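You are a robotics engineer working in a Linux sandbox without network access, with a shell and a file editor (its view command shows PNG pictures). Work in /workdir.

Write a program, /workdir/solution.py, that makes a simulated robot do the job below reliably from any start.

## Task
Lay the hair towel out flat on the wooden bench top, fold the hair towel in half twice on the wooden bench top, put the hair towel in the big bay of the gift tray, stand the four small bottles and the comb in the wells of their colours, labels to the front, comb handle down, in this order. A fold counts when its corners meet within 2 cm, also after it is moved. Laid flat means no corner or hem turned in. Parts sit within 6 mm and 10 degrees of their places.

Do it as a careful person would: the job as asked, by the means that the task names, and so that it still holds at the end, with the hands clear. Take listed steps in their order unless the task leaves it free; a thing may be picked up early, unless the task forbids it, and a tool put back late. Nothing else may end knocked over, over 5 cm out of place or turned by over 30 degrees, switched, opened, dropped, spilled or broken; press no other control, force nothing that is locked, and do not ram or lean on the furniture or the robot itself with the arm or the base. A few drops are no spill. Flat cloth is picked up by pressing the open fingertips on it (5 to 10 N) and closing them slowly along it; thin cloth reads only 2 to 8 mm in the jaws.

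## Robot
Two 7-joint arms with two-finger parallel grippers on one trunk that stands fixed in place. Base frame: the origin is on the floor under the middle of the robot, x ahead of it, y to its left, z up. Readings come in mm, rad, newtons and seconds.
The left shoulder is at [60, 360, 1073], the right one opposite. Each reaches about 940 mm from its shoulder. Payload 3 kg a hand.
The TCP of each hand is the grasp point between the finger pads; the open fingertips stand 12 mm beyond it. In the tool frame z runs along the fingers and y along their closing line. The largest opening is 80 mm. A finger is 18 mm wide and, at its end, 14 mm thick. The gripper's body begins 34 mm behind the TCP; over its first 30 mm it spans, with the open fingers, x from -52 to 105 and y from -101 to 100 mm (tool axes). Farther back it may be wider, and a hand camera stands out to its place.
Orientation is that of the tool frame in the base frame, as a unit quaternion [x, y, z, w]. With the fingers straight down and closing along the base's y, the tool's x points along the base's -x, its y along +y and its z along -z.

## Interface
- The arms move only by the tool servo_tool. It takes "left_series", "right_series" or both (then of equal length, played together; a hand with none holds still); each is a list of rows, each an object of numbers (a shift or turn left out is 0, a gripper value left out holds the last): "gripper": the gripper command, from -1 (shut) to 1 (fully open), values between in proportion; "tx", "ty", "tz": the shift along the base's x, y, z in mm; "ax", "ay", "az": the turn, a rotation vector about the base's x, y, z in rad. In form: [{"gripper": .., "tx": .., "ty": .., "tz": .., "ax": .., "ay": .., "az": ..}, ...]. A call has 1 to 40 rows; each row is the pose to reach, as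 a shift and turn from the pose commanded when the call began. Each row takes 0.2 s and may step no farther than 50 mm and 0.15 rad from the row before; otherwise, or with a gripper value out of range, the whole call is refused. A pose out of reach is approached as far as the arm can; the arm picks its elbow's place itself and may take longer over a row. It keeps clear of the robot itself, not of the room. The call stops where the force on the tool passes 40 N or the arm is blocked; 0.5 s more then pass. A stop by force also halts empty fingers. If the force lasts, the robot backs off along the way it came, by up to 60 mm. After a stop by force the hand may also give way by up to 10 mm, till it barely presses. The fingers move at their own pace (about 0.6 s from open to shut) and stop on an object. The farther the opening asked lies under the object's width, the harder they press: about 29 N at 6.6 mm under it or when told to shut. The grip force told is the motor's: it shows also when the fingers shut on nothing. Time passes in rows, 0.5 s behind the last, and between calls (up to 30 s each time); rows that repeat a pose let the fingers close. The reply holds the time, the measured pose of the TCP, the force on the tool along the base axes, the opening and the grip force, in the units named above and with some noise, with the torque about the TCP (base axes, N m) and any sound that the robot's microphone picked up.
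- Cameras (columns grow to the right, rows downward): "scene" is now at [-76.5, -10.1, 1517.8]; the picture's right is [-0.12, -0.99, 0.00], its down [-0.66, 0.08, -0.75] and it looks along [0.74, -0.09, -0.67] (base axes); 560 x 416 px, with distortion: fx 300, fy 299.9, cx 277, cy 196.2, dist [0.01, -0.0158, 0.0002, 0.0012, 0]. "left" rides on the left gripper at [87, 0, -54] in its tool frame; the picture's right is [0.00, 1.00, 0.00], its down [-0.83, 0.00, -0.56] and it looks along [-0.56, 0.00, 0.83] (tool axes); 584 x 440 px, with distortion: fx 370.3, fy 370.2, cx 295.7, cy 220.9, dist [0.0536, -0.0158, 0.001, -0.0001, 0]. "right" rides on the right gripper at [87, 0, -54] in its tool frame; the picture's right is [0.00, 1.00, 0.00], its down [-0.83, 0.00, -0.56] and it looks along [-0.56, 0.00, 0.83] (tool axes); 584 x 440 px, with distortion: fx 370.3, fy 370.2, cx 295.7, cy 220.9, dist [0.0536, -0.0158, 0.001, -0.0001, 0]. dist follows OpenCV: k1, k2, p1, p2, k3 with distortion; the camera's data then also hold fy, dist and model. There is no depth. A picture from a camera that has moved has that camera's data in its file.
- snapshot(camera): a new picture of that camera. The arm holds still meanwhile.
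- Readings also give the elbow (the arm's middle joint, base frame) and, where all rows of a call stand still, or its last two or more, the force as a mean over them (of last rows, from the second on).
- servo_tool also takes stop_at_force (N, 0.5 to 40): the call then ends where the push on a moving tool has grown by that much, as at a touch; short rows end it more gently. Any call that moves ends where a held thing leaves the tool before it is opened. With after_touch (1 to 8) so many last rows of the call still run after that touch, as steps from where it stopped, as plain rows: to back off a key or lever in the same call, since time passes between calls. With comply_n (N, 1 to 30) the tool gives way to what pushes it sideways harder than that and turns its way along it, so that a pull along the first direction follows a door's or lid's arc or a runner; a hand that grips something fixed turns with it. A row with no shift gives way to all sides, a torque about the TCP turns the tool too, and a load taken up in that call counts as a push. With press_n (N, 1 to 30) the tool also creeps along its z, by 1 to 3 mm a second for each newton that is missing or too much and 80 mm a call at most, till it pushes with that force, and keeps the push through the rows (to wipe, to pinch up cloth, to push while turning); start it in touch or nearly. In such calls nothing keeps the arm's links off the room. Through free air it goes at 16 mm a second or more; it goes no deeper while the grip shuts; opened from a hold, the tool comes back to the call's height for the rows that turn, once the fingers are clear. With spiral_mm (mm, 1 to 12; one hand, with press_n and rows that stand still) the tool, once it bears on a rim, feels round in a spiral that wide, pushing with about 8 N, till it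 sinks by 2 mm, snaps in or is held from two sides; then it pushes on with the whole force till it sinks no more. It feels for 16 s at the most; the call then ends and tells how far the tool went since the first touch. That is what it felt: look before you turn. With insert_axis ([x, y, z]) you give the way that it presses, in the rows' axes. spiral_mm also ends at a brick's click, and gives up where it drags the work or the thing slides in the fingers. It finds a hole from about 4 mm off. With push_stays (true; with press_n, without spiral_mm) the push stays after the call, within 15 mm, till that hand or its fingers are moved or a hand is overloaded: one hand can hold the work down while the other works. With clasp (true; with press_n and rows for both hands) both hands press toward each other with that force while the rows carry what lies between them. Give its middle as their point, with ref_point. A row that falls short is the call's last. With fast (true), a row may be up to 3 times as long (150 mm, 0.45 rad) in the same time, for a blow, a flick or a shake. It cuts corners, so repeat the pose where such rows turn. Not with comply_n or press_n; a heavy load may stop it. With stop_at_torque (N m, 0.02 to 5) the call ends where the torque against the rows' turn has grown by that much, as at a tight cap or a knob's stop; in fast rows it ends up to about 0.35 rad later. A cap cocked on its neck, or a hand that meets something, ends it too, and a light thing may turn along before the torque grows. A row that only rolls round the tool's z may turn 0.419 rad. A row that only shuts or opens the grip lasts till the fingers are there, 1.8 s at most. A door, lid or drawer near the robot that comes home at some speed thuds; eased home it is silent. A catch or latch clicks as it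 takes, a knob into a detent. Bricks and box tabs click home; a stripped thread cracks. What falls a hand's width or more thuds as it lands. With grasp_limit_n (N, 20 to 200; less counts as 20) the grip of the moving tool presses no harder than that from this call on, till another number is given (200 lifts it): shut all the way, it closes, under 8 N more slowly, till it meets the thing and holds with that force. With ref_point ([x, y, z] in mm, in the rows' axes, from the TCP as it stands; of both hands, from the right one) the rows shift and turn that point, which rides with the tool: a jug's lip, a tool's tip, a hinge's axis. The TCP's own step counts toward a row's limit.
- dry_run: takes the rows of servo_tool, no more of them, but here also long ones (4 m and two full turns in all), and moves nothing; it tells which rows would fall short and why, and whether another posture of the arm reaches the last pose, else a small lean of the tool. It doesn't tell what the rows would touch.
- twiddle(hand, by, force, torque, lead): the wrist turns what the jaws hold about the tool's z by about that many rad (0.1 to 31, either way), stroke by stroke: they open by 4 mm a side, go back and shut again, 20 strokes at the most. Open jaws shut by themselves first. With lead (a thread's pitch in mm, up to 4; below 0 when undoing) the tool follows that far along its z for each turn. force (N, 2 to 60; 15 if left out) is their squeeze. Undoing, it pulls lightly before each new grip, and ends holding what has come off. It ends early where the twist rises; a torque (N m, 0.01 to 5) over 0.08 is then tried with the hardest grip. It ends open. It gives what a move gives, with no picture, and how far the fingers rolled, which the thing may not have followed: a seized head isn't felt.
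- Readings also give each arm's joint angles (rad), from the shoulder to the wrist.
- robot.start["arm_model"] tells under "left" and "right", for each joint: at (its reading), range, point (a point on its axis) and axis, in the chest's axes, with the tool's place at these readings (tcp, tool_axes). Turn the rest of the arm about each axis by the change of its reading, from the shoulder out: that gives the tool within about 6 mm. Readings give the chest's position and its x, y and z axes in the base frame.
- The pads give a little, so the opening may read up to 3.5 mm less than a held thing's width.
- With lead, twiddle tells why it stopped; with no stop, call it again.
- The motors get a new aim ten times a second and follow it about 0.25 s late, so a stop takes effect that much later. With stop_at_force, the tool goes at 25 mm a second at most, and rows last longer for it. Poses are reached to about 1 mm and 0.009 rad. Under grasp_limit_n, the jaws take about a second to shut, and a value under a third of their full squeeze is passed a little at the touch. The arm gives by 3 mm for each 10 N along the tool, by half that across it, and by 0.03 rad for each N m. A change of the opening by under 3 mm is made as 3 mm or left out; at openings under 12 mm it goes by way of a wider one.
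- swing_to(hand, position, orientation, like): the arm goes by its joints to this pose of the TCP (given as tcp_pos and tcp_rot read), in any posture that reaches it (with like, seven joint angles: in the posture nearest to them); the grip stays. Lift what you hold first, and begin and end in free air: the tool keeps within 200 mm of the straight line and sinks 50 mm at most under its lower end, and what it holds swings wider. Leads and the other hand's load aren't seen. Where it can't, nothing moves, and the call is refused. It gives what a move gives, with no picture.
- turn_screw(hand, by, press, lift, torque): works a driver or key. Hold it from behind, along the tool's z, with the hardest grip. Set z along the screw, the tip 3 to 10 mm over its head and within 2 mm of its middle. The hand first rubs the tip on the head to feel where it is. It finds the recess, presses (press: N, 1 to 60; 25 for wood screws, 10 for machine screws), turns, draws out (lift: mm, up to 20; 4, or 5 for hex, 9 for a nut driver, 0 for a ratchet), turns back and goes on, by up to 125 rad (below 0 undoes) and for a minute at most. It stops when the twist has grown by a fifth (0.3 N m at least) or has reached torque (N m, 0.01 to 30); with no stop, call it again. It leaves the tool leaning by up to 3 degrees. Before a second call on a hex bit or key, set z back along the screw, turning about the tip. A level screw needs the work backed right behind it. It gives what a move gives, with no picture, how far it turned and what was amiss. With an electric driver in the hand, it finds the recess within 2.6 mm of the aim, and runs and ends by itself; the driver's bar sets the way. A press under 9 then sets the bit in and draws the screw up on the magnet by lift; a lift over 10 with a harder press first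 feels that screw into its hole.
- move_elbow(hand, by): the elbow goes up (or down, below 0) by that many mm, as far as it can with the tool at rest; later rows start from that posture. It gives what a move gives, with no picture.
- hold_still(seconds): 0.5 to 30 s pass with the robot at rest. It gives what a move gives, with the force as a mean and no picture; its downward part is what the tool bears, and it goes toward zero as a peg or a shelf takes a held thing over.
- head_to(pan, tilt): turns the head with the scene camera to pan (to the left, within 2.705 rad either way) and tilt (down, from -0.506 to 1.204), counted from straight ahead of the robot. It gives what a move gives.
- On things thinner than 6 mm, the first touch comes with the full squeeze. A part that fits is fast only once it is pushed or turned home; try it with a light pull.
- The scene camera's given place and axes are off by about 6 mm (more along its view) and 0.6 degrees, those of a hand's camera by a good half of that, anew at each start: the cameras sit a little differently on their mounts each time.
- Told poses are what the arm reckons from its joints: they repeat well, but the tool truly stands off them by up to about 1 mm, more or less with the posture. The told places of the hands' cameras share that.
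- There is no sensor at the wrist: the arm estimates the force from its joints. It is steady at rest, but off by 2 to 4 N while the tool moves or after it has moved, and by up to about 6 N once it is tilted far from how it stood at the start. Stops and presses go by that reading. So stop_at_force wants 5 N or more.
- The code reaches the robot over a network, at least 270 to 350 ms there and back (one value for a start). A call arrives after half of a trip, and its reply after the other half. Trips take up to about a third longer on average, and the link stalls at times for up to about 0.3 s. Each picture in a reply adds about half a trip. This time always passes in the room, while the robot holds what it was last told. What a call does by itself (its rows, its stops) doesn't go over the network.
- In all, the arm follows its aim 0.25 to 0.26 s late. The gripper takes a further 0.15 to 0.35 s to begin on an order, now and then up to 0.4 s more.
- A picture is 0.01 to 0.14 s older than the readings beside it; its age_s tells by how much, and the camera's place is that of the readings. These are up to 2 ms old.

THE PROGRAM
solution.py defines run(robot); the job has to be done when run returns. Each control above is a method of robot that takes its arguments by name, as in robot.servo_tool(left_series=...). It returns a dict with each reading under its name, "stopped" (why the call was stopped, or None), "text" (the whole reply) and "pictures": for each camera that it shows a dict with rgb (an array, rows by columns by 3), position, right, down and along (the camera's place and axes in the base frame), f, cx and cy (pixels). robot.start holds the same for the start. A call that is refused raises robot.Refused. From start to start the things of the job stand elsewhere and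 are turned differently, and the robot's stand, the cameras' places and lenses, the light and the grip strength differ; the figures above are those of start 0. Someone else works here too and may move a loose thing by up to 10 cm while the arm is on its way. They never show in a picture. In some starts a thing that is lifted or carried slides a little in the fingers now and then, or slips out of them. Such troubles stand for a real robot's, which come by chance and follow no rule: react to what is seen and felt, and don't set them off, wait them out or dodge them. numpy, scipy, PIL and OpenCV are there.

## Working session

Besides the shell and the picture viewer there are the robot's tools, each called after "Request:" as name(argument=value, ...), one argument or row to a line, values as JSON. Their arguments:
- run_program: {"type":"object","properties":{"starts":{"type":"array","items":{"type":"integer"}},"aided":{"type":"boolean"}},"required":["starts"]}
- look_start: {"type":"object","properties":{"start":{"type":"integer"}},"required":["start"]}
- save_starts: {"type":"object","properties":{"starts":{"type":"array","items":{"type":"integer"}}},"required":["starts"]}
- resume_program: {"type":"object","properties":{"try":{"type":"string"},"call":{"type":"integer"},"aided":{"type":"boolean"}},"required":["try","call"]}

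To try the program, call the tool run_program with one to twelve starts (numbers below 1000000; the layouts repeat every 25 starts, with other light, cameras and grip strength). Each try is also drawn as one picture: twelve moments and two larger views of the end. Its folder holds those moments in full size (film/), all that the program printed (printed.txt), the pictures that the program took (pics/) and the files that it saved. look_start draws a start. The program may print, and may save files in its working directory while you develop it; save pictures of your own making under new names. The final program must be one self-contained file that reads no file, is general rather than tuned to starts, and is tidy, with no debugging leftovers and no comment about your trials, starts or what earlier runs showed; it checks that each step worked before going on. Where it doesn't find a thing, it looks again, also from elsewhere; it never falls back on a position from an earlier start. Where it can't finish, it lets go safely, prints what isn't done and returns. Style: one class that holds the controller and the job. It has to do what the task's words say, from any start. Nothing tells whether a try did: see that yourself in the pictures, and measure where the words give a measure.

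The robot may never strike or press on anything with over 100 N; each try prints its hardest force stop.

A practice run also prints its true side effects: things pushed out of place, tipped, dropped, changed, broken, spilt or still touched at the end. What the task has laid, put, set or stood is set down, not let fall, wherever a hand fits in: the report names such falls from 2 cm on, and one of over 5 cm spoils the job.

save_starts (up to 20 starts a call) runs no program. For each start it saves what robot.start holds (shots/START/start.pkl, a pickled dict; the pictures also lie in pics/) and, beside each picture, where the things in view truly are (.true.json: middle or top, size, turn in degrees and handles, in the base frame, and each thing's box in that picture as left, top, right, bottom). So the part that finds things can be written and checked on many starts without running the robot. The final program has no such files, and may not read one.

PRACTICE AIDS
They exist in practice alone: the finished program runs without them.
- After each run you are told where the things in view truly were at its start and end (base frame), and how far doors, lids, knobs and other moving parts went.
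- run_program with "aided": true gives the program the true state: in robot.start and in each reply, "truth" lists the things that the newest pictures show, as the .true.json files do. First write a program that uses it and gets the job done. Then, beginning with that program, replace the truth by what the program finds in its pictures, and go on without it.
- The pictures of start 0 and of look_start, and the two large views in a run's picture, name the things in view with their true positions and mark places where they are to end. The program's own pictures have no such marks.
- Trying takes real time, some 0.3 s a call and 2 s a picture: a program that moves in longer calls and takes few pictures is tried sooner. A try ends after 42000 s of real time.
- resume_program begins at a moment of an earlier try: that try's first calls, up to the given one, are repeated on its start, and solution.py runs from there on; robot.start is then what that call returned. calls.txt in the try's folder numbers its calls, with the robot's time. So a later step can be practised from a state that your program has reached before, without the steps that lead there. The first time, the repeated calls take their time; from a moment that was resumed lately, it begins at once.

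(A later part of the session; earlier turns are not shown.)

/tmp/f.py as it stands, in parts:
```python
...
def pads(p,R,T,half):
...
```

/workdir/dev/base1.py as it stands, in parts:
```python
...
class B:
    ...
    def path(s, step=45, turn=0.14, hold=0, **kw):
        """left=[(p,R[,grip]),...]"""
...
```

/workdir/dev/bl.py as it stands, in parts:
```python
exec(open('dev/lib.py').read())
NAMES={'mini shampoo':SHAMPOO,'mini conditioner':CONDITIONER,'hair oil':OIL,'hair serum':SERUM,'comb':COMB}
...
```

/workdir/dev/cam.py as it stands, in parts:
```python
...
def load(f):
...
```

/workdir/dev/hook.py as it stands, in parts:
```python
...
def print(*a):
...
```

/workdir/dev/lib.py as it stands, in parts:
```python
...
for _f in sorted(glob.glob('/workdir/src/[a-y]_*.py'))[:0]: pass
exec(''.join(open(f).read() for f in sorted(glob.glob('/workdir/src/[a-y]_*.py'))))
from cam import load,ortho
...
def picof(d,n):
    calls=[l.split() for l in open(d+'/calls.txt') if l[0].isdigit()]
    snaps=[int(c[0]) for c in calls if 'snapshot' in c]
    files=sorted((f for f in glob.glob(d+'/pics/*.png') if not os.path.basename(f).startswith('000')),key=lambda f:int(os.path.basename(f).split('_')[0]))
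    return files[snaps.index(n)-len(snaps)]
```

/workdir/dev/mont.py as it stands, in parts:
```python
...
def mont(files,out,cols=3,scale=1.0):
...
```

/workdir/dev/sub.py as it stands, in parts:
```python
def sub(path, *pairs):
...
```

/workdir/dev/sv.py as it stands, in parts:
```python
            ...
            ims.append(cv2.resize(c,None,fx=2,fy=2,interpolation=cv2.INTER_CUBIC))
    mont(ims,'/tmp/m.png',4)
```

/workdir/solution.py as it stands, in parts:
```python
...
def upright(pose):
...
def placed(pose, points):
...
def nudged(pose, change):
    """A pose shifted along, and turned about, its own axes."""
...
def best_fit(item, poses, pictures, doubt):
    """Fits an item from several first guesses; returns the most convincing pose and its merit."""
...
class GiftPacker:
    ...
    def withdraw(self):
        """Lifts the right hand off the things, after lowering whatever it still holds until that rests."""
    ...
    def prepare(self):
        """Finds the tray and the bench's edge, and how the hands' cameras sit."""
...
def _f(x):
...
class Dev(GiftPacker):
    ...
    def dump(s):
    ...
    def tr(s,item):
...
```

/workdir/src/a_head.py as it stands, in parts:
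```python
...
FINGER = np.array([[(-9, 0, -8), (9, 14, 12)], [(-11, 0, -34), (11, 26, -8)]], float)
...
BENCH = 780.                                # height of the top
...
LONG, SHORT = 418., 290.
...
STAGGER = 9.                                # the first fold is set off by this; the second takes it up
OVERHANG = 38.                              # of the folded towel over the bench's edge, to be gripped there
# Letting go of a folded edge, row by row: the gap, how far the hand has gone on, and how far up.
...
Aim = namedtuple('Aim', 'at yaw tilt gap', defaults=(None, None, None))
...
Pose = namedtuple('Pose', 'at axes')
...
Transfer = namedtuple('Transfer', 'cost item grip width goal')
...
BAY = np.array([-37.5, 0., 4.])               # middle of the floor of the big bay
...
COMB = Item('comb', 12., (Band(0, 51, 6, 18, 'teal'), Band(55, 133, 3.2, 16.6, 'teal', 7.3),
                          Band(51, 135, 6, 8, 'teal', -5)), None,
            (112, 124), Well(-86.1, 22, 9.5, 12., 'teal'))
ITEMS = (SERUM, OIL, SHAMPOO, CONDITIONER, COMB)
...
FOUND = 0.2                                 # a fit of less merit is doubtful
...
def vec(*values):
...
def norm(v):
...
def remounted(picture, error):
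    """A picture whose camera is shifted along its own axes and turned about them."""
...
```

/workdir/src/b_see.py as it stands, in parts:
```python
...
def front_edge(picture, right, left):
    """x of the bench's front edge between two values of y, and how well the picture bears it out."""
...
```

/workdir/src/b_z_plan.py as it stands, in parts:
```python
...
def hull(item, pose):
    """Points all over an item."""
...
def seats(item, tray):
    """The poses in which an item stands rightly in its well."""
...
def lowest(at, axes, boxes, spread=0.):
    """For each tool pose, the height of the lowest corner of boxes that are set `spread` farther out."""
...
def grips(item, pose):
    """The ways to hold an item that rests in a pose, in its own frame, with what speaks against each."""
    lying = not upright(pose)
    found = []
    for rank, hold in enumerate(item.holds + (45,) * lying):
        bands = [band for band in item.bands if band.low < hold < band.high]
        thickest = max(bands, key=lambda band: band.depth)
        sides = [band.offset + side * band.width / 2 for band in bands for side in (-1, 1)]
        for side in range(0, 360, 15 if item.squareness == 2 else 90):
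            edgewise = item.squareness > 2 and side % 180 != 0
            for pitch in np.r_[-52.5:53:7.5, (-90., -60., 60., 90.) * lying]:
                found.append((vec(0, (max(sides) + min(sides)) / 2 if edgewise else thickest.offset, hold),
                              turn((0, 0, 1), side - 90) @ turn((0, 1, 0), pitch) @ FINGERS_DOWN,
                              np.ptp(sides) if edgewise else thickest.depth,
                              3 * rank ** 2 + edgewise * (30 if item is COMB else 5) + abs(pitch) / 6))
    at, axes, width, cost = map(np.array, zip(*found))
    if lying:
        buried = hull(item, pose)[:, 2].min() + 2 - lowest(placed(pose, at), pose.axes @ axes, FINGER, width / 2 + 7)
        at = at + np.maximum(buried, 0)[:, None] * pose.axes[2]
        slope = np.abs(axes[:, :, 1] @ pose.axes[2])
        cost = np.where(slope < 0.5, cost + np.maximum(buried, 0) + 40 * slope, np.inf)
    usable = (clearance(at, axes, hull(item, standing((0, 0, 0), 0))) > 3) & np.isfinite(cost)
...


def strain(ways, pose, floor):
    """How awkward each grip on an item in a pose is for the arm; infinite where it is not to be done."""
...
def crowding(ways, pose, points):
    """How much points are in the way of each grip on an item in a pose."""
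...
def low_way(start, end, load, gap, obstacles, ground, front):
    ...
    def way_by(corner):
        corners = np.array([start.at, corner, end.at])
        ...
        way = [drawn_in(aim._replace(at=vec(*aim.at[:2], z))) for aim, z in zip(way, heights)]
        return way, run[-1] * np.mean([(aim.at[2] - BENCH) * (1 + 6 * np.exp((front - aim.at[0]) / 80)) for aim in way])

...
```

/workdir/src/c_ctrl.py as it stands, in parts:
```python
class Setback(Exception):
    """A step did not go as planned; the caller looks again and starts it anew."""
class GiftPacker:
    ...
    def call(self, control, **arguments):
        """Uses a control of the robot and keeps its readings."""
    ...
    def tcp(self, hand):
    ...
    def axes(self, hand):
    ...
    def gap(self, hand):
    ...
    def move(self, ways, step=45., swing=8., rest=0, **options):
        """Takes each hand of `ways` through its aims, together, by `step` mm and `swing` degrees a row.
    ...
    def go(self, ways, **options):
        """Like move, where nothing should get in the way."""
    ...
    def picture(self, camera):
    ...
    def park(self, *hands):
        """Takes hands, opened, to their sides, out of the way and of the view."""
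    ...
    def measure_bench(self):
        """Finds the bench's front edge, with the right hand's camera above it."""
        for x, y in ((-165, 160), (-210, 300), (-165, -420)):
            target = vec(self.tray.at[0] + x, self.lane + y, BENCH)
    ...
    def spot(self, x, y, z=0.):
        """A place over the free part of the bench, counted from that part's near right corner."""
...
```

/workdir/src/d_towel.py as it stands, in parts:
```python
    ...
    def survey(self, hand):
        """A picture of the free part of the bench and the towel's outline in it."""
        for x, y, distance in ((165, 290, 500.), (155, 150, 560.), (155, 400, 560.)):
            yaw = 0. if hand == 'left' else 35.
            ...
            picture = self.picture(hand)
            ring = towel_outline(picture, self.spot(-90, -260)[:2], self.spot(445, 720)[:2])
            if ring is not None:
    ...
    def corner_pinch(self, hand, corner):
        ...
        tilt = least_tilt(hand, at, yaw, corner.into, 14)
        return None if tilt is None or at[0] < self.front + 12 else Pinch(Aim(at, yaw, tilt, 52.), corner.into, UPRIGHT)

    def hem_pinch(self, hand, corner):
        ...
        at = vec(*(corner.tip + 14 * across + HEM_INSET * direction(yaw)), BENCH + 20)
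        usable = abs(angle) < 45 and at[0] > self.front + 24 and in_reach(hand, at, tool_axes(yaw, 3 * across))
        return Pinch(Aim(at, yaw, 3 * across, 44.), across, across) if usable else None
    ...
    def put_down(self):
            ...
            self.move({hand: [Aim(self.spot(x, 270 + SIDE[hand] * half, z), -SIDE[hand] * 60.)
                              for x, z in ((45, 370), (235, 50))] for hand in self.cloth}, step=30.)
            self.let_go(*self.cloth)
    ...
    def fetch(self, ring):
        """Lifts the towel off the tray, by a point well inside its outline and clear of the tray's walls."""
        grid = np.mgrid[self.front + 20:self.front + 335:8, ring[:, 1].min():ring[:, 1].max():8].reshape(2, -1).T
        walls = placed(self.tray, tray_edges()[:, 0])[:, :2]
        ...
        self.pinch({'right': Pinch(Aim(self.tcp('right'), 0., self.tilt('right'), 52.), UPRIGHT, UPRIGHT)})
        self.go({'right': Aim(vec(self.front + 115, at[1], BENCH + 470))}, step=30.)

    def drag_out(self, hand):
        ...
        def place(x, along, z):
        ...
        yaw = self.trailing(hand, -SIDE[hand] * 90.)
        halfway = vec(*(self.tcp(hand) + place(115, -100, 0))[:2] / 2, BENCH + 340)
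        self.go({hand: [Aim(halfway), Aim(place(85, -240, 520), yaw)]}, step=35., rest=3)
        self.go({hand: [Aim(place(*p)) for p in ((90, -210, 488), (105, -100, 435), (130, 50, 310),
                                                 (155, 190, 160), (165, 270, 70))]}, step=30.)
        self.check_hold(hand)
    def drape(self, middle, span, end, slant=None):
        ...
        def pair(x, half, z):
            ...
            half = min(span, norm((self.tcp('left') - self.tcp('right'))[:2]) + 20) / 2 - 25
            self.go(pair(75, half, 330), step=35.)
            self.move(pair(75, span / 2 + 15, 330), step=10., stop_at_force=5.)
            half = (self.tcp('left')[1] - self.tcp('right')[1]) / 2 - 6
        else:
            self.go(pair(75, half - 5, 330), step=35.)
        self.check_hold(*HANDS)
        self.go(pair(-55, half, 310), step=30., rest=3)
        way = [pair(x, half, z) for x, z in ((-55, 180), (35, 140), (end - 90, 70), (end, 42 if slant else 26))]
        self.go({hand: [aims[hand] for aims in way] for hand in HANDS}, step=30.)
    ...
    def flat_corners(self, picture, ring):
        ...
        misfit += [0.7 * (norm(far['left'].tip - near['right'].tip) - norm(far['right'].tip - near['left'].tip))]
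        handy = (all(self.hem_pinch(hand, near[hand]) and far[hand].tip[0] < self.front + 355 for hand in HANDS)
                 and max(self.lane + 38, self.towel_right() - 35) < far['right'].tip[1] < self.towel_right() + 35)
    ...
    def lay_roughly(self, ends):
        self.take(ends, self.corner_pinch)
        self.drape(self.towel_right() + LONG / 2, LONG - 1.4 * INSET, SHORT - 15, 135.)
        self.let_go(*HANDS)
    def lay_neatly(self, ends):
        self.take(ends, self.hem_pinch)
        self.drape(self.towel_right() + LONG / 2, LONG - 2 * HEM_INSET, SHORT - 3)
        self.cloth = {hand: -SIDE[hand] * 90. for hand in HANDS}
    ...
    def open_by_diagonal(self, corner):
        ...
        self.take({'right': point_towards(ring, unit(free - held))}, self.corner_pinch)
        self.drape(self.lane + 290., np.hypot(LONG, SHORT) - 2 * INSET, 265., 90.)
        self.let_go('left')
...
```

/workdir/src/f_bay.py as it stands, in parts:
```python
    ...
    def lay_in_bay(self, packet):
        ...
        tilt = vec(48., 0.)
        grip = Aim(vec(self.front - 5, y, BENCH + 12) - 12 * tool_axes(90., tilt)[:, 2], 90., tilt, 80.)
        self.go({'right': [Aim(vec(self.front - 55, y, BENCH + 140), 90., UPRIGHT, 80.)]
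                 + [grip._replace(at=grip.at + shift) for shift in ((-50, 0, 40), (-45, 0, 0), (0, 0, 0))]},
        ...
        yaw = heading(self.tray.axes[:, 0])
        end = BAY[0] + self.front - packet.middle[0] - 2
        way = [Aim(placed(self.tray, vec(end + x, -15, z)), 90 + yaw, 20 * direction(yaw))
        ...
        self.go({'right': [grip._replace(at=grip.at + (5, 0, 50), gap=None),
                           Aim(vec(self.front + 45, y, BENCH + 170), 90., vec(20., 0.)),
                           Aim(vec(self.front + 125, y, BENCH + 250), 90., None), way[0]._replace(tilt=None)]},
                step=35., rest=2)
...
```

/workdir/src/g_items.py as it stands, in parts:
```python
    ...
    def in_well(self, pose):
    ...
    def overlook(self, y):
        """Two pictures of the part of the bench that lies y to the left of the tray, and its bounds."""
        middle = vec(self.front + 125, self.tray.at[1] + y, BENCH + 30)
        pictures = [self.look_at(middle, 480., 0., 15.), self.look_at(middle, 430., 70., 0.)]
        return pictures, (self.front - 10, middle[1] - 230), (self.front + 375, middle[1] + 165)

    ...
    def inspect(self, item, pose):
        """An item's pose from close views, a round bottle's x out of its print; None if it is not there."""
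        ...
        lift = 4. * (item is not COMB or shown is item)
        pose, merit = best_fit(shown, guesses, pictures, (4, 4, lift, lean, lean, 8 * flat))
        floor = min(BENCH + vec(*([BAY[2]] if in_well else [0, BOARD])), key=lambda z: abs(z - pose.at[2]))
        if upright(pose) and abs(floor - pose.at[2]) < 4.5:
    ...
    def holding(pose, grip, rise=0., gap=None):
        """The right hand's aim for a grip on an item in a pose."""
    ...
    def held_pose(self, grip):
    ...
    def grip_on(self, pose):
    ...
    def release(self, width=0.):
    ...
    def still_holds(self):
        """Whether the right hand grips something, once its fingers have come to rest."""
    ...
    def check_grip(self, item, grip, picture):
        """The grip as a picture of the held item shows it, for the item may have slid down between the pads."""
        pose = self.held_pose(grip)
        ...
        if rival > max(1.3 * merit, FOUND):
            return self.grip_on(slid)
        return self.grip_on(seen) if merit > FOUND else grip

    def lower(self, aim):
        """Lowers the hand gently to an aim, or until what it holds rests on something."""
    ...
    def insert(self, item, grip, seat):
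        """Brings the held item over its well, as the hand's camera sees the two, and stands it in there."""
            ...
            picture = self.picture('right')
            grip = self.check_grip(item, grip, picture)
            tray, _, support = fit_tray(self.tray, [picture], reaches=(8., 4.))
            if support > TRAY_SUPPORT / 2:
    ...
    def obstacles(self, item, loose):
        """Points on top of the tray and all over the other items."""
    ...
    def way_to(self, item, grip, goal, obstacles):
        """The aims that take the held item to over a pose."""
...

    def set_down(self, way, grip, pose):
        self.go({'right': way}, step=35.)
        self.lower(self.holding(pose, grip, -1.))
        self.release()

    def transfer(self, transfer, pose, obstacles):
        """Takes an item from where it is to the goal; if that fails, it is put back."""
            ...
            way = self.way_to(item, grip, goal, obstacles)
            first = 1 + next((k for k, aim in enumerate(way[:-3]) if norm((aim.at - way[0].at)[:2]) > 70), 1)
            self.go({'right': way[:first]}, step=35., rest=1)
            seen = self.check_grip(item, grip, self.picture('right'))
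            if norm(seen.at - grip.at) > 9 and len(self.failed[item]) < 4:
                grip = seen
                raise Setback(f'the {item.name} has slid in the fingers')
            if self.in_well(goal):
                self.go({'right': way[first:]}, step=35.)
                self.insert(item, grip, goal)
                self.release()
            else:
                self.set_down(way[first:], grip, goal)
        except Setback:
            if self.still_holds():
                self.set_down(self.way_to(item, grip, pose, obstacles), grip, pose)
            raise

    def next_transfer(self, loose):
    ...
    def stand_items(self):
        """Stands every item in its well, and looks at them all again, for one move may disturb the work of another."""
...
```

```bash
cd /workdir; python3 - <<'EOF'
exec(open('dev/lib.py').read().replace("''.join(open(f).read()","''.join(open(f).read()"))
d='runs/051_start625'
calls=[l.split() for l in open(d+'/calls.txt') if l[0].isdigit()]
snaps=[int(c[0]) for c in calls if 'snapshot' in c]
s=[n for n in snaps if 126<n<160]; print(s)
mont([picof(d,n) for n in s[:1]+s[5:10]],'/tmp/m.png',3,0.9)
EOF
```

```text
[127, 135, 137, 139, 141, 143, 145, 147, 149, 151, 153, 155]
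```

View /tmp/m.png

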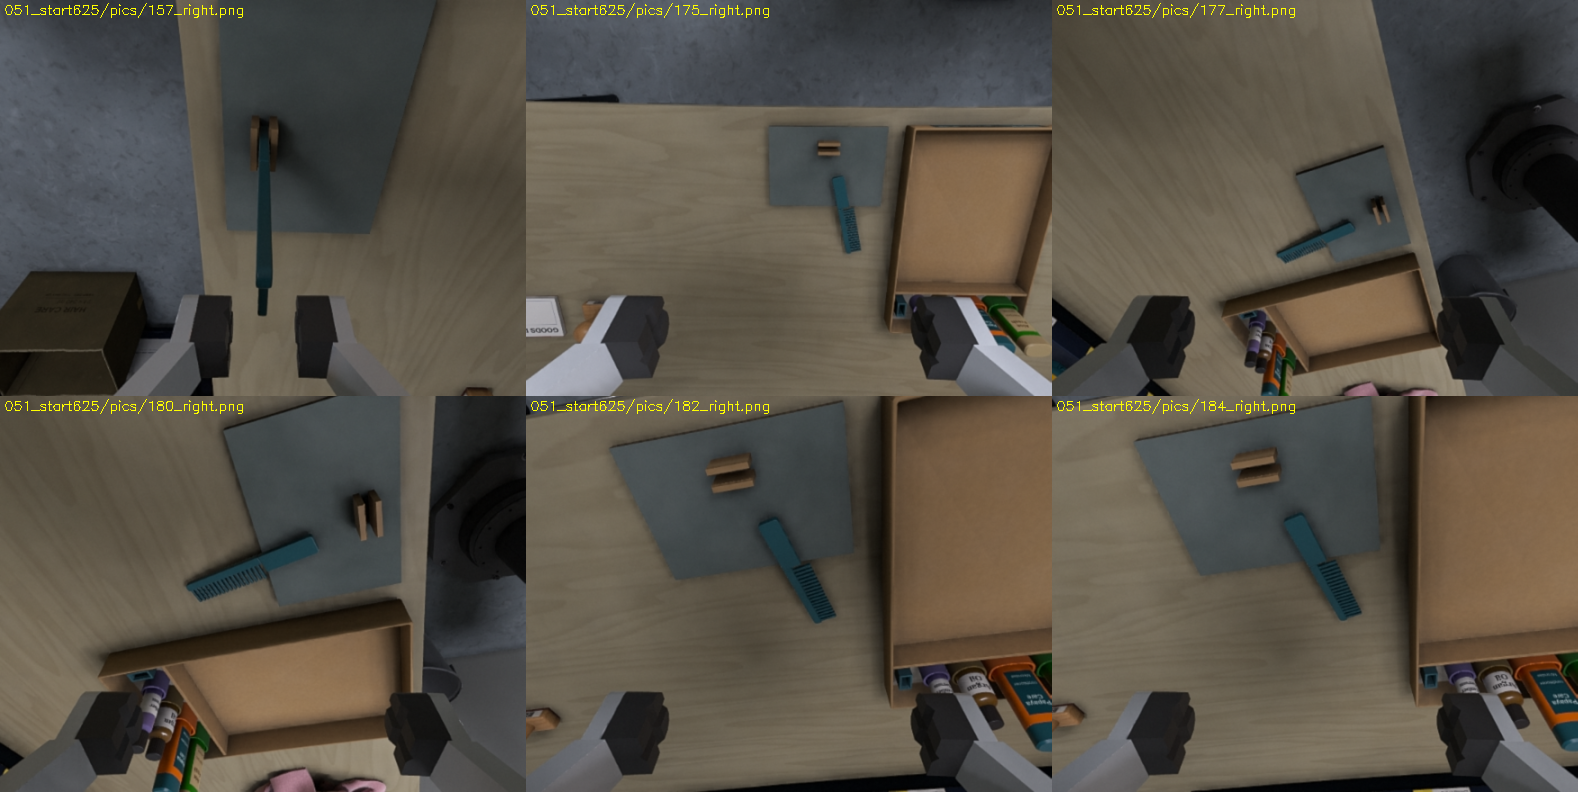

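```bash
cd /workdir; python3 - <<'EOF'
exec(open('dev/lib.py').read())
d='runs/051_start625'
H=pickle.load(open(d+'/states.pkl','rb')); st=H[40][2]
for name in ('157','175','177','180'):
    p=load(d+'/pics/%s_right.png'%name); p={k:np.asarray(v) for k,v in p.items()}
    p['cast']=st['cast']['right']; p=remounted(p,st['mount']['right'])
    print(name,p['position'],front_edge(p,-680,-460))
import re,ast
for it in ('serum','hair','shampoo','conditioner','comb'):
    v=[]
    for f in glob.glob('runs/04[5-9]_*/log.txt')+glob.glob('runs/05[01]_*/log.txt'):
        L=[l for l in open(f) if re.match(r'\s*(held|shut|tray )',l)]
        for a,b,c in zip(L,L[1:],L[2:]+['']):
            if a.split()[0]=='shut' and b.split()[:2]==['held',it] and not c.startswith('  tray'):
                m=re.search(r'\] (\S+) slid \[.*?\] \[.*?\] (\S+) \[.*?\] (\S+)',b)
                v.append((max(float(m[1]),float(m[2])),float(m[3])-float(a.split()[1])))
    v=np.array(v); print(it,len(v),np.sort(v[:,0])[:8].round(2).tolist(),np.sort(v[:,1])[[0,1,2,-2,-1]].round(1).tolist())
EOF
cat dev/b6.py
```

```text
157 [ 564.3 -460.7 1002.7] (np.float64(515.5457735575629), 0.7989174594967338)
175 [ 482.4 -608.4 1267.2] (np.float64(515.8893903757586), 0.8692184579573243)
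177 [ 558.7 -837.5 1169.2] (np.float64(515.9448509118763), 0.8818791276283312)
180 [ 614.8 -688.  1044.8] (np.float64(516.2737741140402), 0.9824417259313014)
serum 48 [0.19, 0.27, 0.39, 0.4, 0.41, 0.41, 0.41, 0.42] [0.0, 0.0, 0.0, 0.0, 0.0]
hair 55 [0.17, 0.26, 0.27, 0.27, 0.28, 0.28, 0.31, 0.31] [0.0, 0.0, 0.0, 0.0, 0.0]
shampoo 71 [0.13, 0.18, 0.18, 0.18, 0.19, 0.22, 0.37, 0.46] [-0.4, -0.3, 0.0, 0.0, 0.0]
conditioner 48 [0.5, 0.52, 0.52, 0.53, 0.54, 0.54, 0.55, 0.55] [0.0, 0.0, 0.0, 0.0, 0.0]
comb 49 [0.05, 0.08, 0.41, 0.43, 0.46, 0.48, 0.48, 0.49] [-1.2, 0.0, 0.0, 0.0, 0.5]
class Dropper(Dev):
    """dev only: lets each of two items fall once, somewhere along its way"""
    armed=None
    def pick_up(s,t,p):
        g=Dev.pick_up(s,t,p)
        if t.item in s.todo: s.todo.remove(t.item); s.armed=int(s.rng.choice([3,4,5,6,7,8,10,13]))
        return g
    def play(s,rows,**o):
        if s.armed is not None:
            if s.armed<len(rows) or o:
                k=min(s.armed,len(rows)-1); s.armed=None; g=s.gap('right')+12
                rows=rows[:k+2]; rows=[r if i<max(k-2,0) else {'right':(r['right'][0],g)} for i,r in enumerate(rows)]
                Dev.play(s,rows); print('DROPPED at',_f(s.tcp('right')))
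                s.call('servo_tool',right_series=[{'tz':30.},{'tz':50.,'gripper':-1.}]+[{'tz':50.}]*3)
                raise Setback('dropped for practice')
            s.armed-=len(rows)
        return Dev.play(s,rows,**o)
def run(robot):
    j=Dropper(robot); j.rng=np.random.default_rng(int(robot.start['pictures']['scene']['f']*1000))
    j.todo=[ITEMS[k] for k in j.rng.permutation(5)[:3]]
    for t in robot.start.get('truth',[]): j.seen[t['name']]=t
    j.glance_at_tray(); j.calibrate('right'); j.measure_tray()
    try: j.stand_items()
    finally: j.dump()
    j.park('right'); print('END',[i.name for i in ITEMS if i not in j.settled],[j.tr(i) for i in ITEMS])
```

```bash
cd /workdir; python3 - <<'EOF'
import sys; sys.path.insert(0,'dev')
from sub import sub
sub('a_head.py',("OVERHANG = 38. ","OVERHANG = 28. "))
sub('b_z_plan.py',
("(1 + 6 * np.exp((front","(1 + 7 * np.exp((front"),
("""        buried = hull(item, pose)[:, 2].min() + 2 - lowest(placed(pose, at), pose.axes @ axes, FINGER, width / 2 + 7)
""","""        # The fingertips stay just above the ground; for the thin comb they go right down to it.
        ground = hull(item, pose)[:, 2].min() + 2 * (item is not COMB)
        buried = ground - lowest(placed(pose, at), pose.axes @ axes, FINGER, width / 2 + 7)
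"""))
sub('c_ctrl.py',("((-165, 160), (-210, 300), (-165, -420))","((-175, 160), (-220, 300), (-175, -420))"))
sub('d_towel.py',
("((165, 290, 500.), (155, 150, 560.), (155, 400, 560.))","((175, 290, 500.), (165, 150, 560.), (165, 400, 560.))"),
("self.spot(-90, -260)[:2], self.spot(445, 720)[:2]","self.spot(-80, -260)[:2], self.spot(455, 720)[:2]"),
("self.front + 12","self.front + 22") if False else ("at[0] < self.front + 12","at[0] < self.front + 22"),
("at[0] > self.front + 24","at[0] > self.front + 34"),
("((45, 370), (235, 50))","((55, 370), (245, 50))"),
("self.front + 20:self.front + 335:8","self.front + 30:self.front + 345:8"),
("vec(self.front + 115, at[1]","vec(self.front + 125, at[1]"),
("place(115, -100, 0)","place(125, -100, 0)"),("place(85, -240, 520)","place(95, -240, 520)"),
("""((90, -210, 488), (105, -100, 435), (130, 50, 310),
                                                 (155, 190, 160), (165, 270, 70))""","""((100, -210, 488), (115, -100, 435), (140, 50, 310),
                                                 (165, 190, 160), (175, 270, 70))"""),
("self.go(pair(75, half, 330)","self.go(pair(85, half, 330)"),
("self.move(pair(75, span","self.move(pair(85, span"),
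("self.go(pair(75, half - 5","self.go(pair(85, half - 5"),
("self.go(pair(-55, half","self.go(pair(-45, half"),
("((-55, 180), (35, 140),","((-45, 180), (45, 140),"),
("self.front + 355","self.front + 365"),
("SHORT - 15, 135.)","SHORT - 5, 135.)"),
("HEM_INSET, SHORT - 3)","HEM_INSET, SHORT + 7)"),
("INSET, 265., 90.)","INSET, 275., 90.)"))
sub('f_bay.py',
("Aim(vec(self.front - 5, y, BENCH + 12)","Aim(vec(self.front + 5, y, BENCH + 12)"),
("vec(self.front - 55, y","vec(self.front - 45, y"),
("end = BAY[0] + self.front - packet.middle[0] - 2","end = BAY[0] + self.front + 8 - packet.middle[0]"),
("vec(self.front + 45, y","vec(self.front + 55, y"),
("vec(self.front + 125, y","vec(self.front + 135, y"))
sub('g_items.py',
("vec(self.front + 125, self.tray","vec(self.front + 135, self.tray"),
("(self.front - 10, middle[1] - 230), (self.front + 375,","(self.front, middle[1] - 230), (self.front + 385,"),
("""        pose, merit = best_fit(shown, guesses, pictures, (4, 4, lift, lean, lean, 8 * flat))
""","""        spin = 8. * flat * (item is not COMB or upright(pose))      # a lying comb is too thin to show its roll
        pose, merit = best_fit(shown, guesses, pictures, (4, 4, lift, lean, lean, spin))
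"""),
('''        """The grip as a picture of the held item shows it, for the item may have slid down between the pads."""''',
 '''        """The grip as a picture shows it, for the item may have slid down between the pads, and the merit of that."""'''),
("""            return self.grip_on(slid)
        return self.grip_on(seen) if merit > FOUND else grip
""","""            return self.grip_on(slid), rival
        return self.grip_on(seen) if merit > FOUND else grip, merit
"""),
("            grip = self.check_grip(item, grip, picture)\n","            grip, _ = self.check_grip(item, grip, picture)\n"),
("""    def set_down(self, way, grip, pose):
        self.go({'right': way}, step=35.)
        self.lower(self.holding(pose, grip, -1.))
        self.release()

""",""),
("""            first = 1 + next((k for k, aim in enumerate(way[:-3]) if norm((aim.at - way[0].at)[:2]) > 70), 1)
            self.go({'right': way[:first]}, step=35., rest=1)
            seen = self.check_grip(item, grip, self.picture('right'))
            if norm(seen.at - grip.at) > 9 and len(self.failed[item]) < 4:
                grip = seen
                raise Setback(f'the {item.name} has slid in the fingers')
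            if self.in_well(goal):
                self.go({'right': way[first:]}, step=35.)
                self.insert(item, grip, goal)
                self.release()
            else:
                self.set_down(way[first:], grip, goal)
        except Setback:
            if self.still_holds():
                self.set_down(self.way_to(item, grip, pose, obstacles), grip, pose)
            raise
""","""            clear = 1 + next((k for k in range(2, len(way) - 3) if norm((way[k].at - way[0].at)[:2]) > 70), 2)
            # An item that hangs lower than thought would drag its holder along, or knock what it passes.
            for part in (way[:2], way[2:clear]):
                self.go({'right': part}, step=35., rest=1)
                seen, merit = self.check_grip(item, grip, self.picture('right'))
                failures = len(self.failed[item])
                if (norm(seen.at - grip.at) > 9 and failures < 4) or (merit < FOUND / 2 and failures < 2):
                    grip = seen
                    raise Setback(f'the {item.name} has slid in the fingers')
            self.go({'right': way[clear:]}, step=35.)
            if self.in_well(goal):
                self.insert(item, grip, goal)
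            else:
                self.lower(self.holding(goal, grip, -1.))
            self.release()
        except Setback:
            if self.still_holds():
                if norm((self.held_pose(grip).at - pose.at)[:2]) > 10:
                    self.go({'right': self.way_to(item, grip, pose, obstacles)}, step=35.)
                self.lower(self.holding(pose, grip, -1.))
                self.release()
            raise
"""))
EOF
cat > dev/b9.py <<'EOF'
class Dropper(Dev):
    """dev only: lets the comb fall somewhere along its way"""
    armed=None; first=True
    def pick_up(s,t,p):
        g=Dev.pick_up(s,t,p)
        if t.item is COMB and s.first: s.first=False; s.home=p; s.armed=int(s.rng.choice([4,5,6,7,8,9,10,12,14]))
        return g
    def play(s,rows,**o):
        if s.armed is not None:
            if s.armed<len(rows) or o:
                k=min(s.armed,len(rows)-1); s.armed=None; g=s.gap('right')+4
                rows=rows[:k+2]; rows=[r if i<max(k-2,0) else {'right':(r['right'][0],g)} for i,r in enumerate(rows)]
                Dev.play(s,rows); print('DROPPED at',_f(s.tcp('right')))
                s.call('servo_tool',right_series=[{'tz':30.},{'tz':50.,'gripper':-1.}]+[{'tz':50.}]*3)
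                raise Setback('dropped for practice')
            s.armed-=len(rows)
        return Dev.play(s,rows,**o)
    def again(s):
        pose=s.inspect(COMB,seats(COMB,s.tray)[0]); s.settled.discard(COMB)
        w=grips(COMB,pose); ob=s.obstacles(COMB,{})
        goals=[s.home,nudged(s.home,vec(0,0,0,0,0,180))]
        c=np.array([w.cost+strain(w,pose,BENCH+48)+strain(w,g,BENCH+48)+crowding(w,pose,ob) for g in goals]); k,i=np.unravel_index(np.argmin(c),c.shape)
        t=Transfer(0,COMB,Pose(w.at[i],w.axes[i]),w.width[i],goals[k]); g=s.pick_up(t,pose)
        way=s.way_to(COMB,g,goals[k],ob); n=len(way)-3-int(s.rng.integers(1,8))
        s.go({'right':way[:n]},step=35.); s.armed=3
        try: s.go({'right':way[n-2::-1][:6]},step=35.,rest=3)
        except Setback as e: s.withdraw()
def run(robot):
    j=Dropper(robot); j.rng=np.random.default_rng(int(robot.start['pictures']['scene']['f']*1000))
    for t in robot.start.get('truth',[]): j.seen[t['name']]=t
    j.prepare(); j.park('left')
    try:
        for k in range(3):
            j.stand_items(); print('END',j.n,[i.name for i in ITEMS if i not in j.settled],j.tr(COMB))
            if k==2 or len(j.settled)<5: break
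            try: j.again()
            except Setback as e: print('END again failed',e); j.withdraw()
    finally: j.dump()
    j.park('right')
EOF
sh dev/rel.sh; awk 'length>120' solution.py; python3 dev/lint.py; sh dev/mk.sh dev/b9.py
```

```text
undefined top gap
undefined top on
nodoc guesses
nodoc choices
nodoc way_by
nodoc __init__
set()
```

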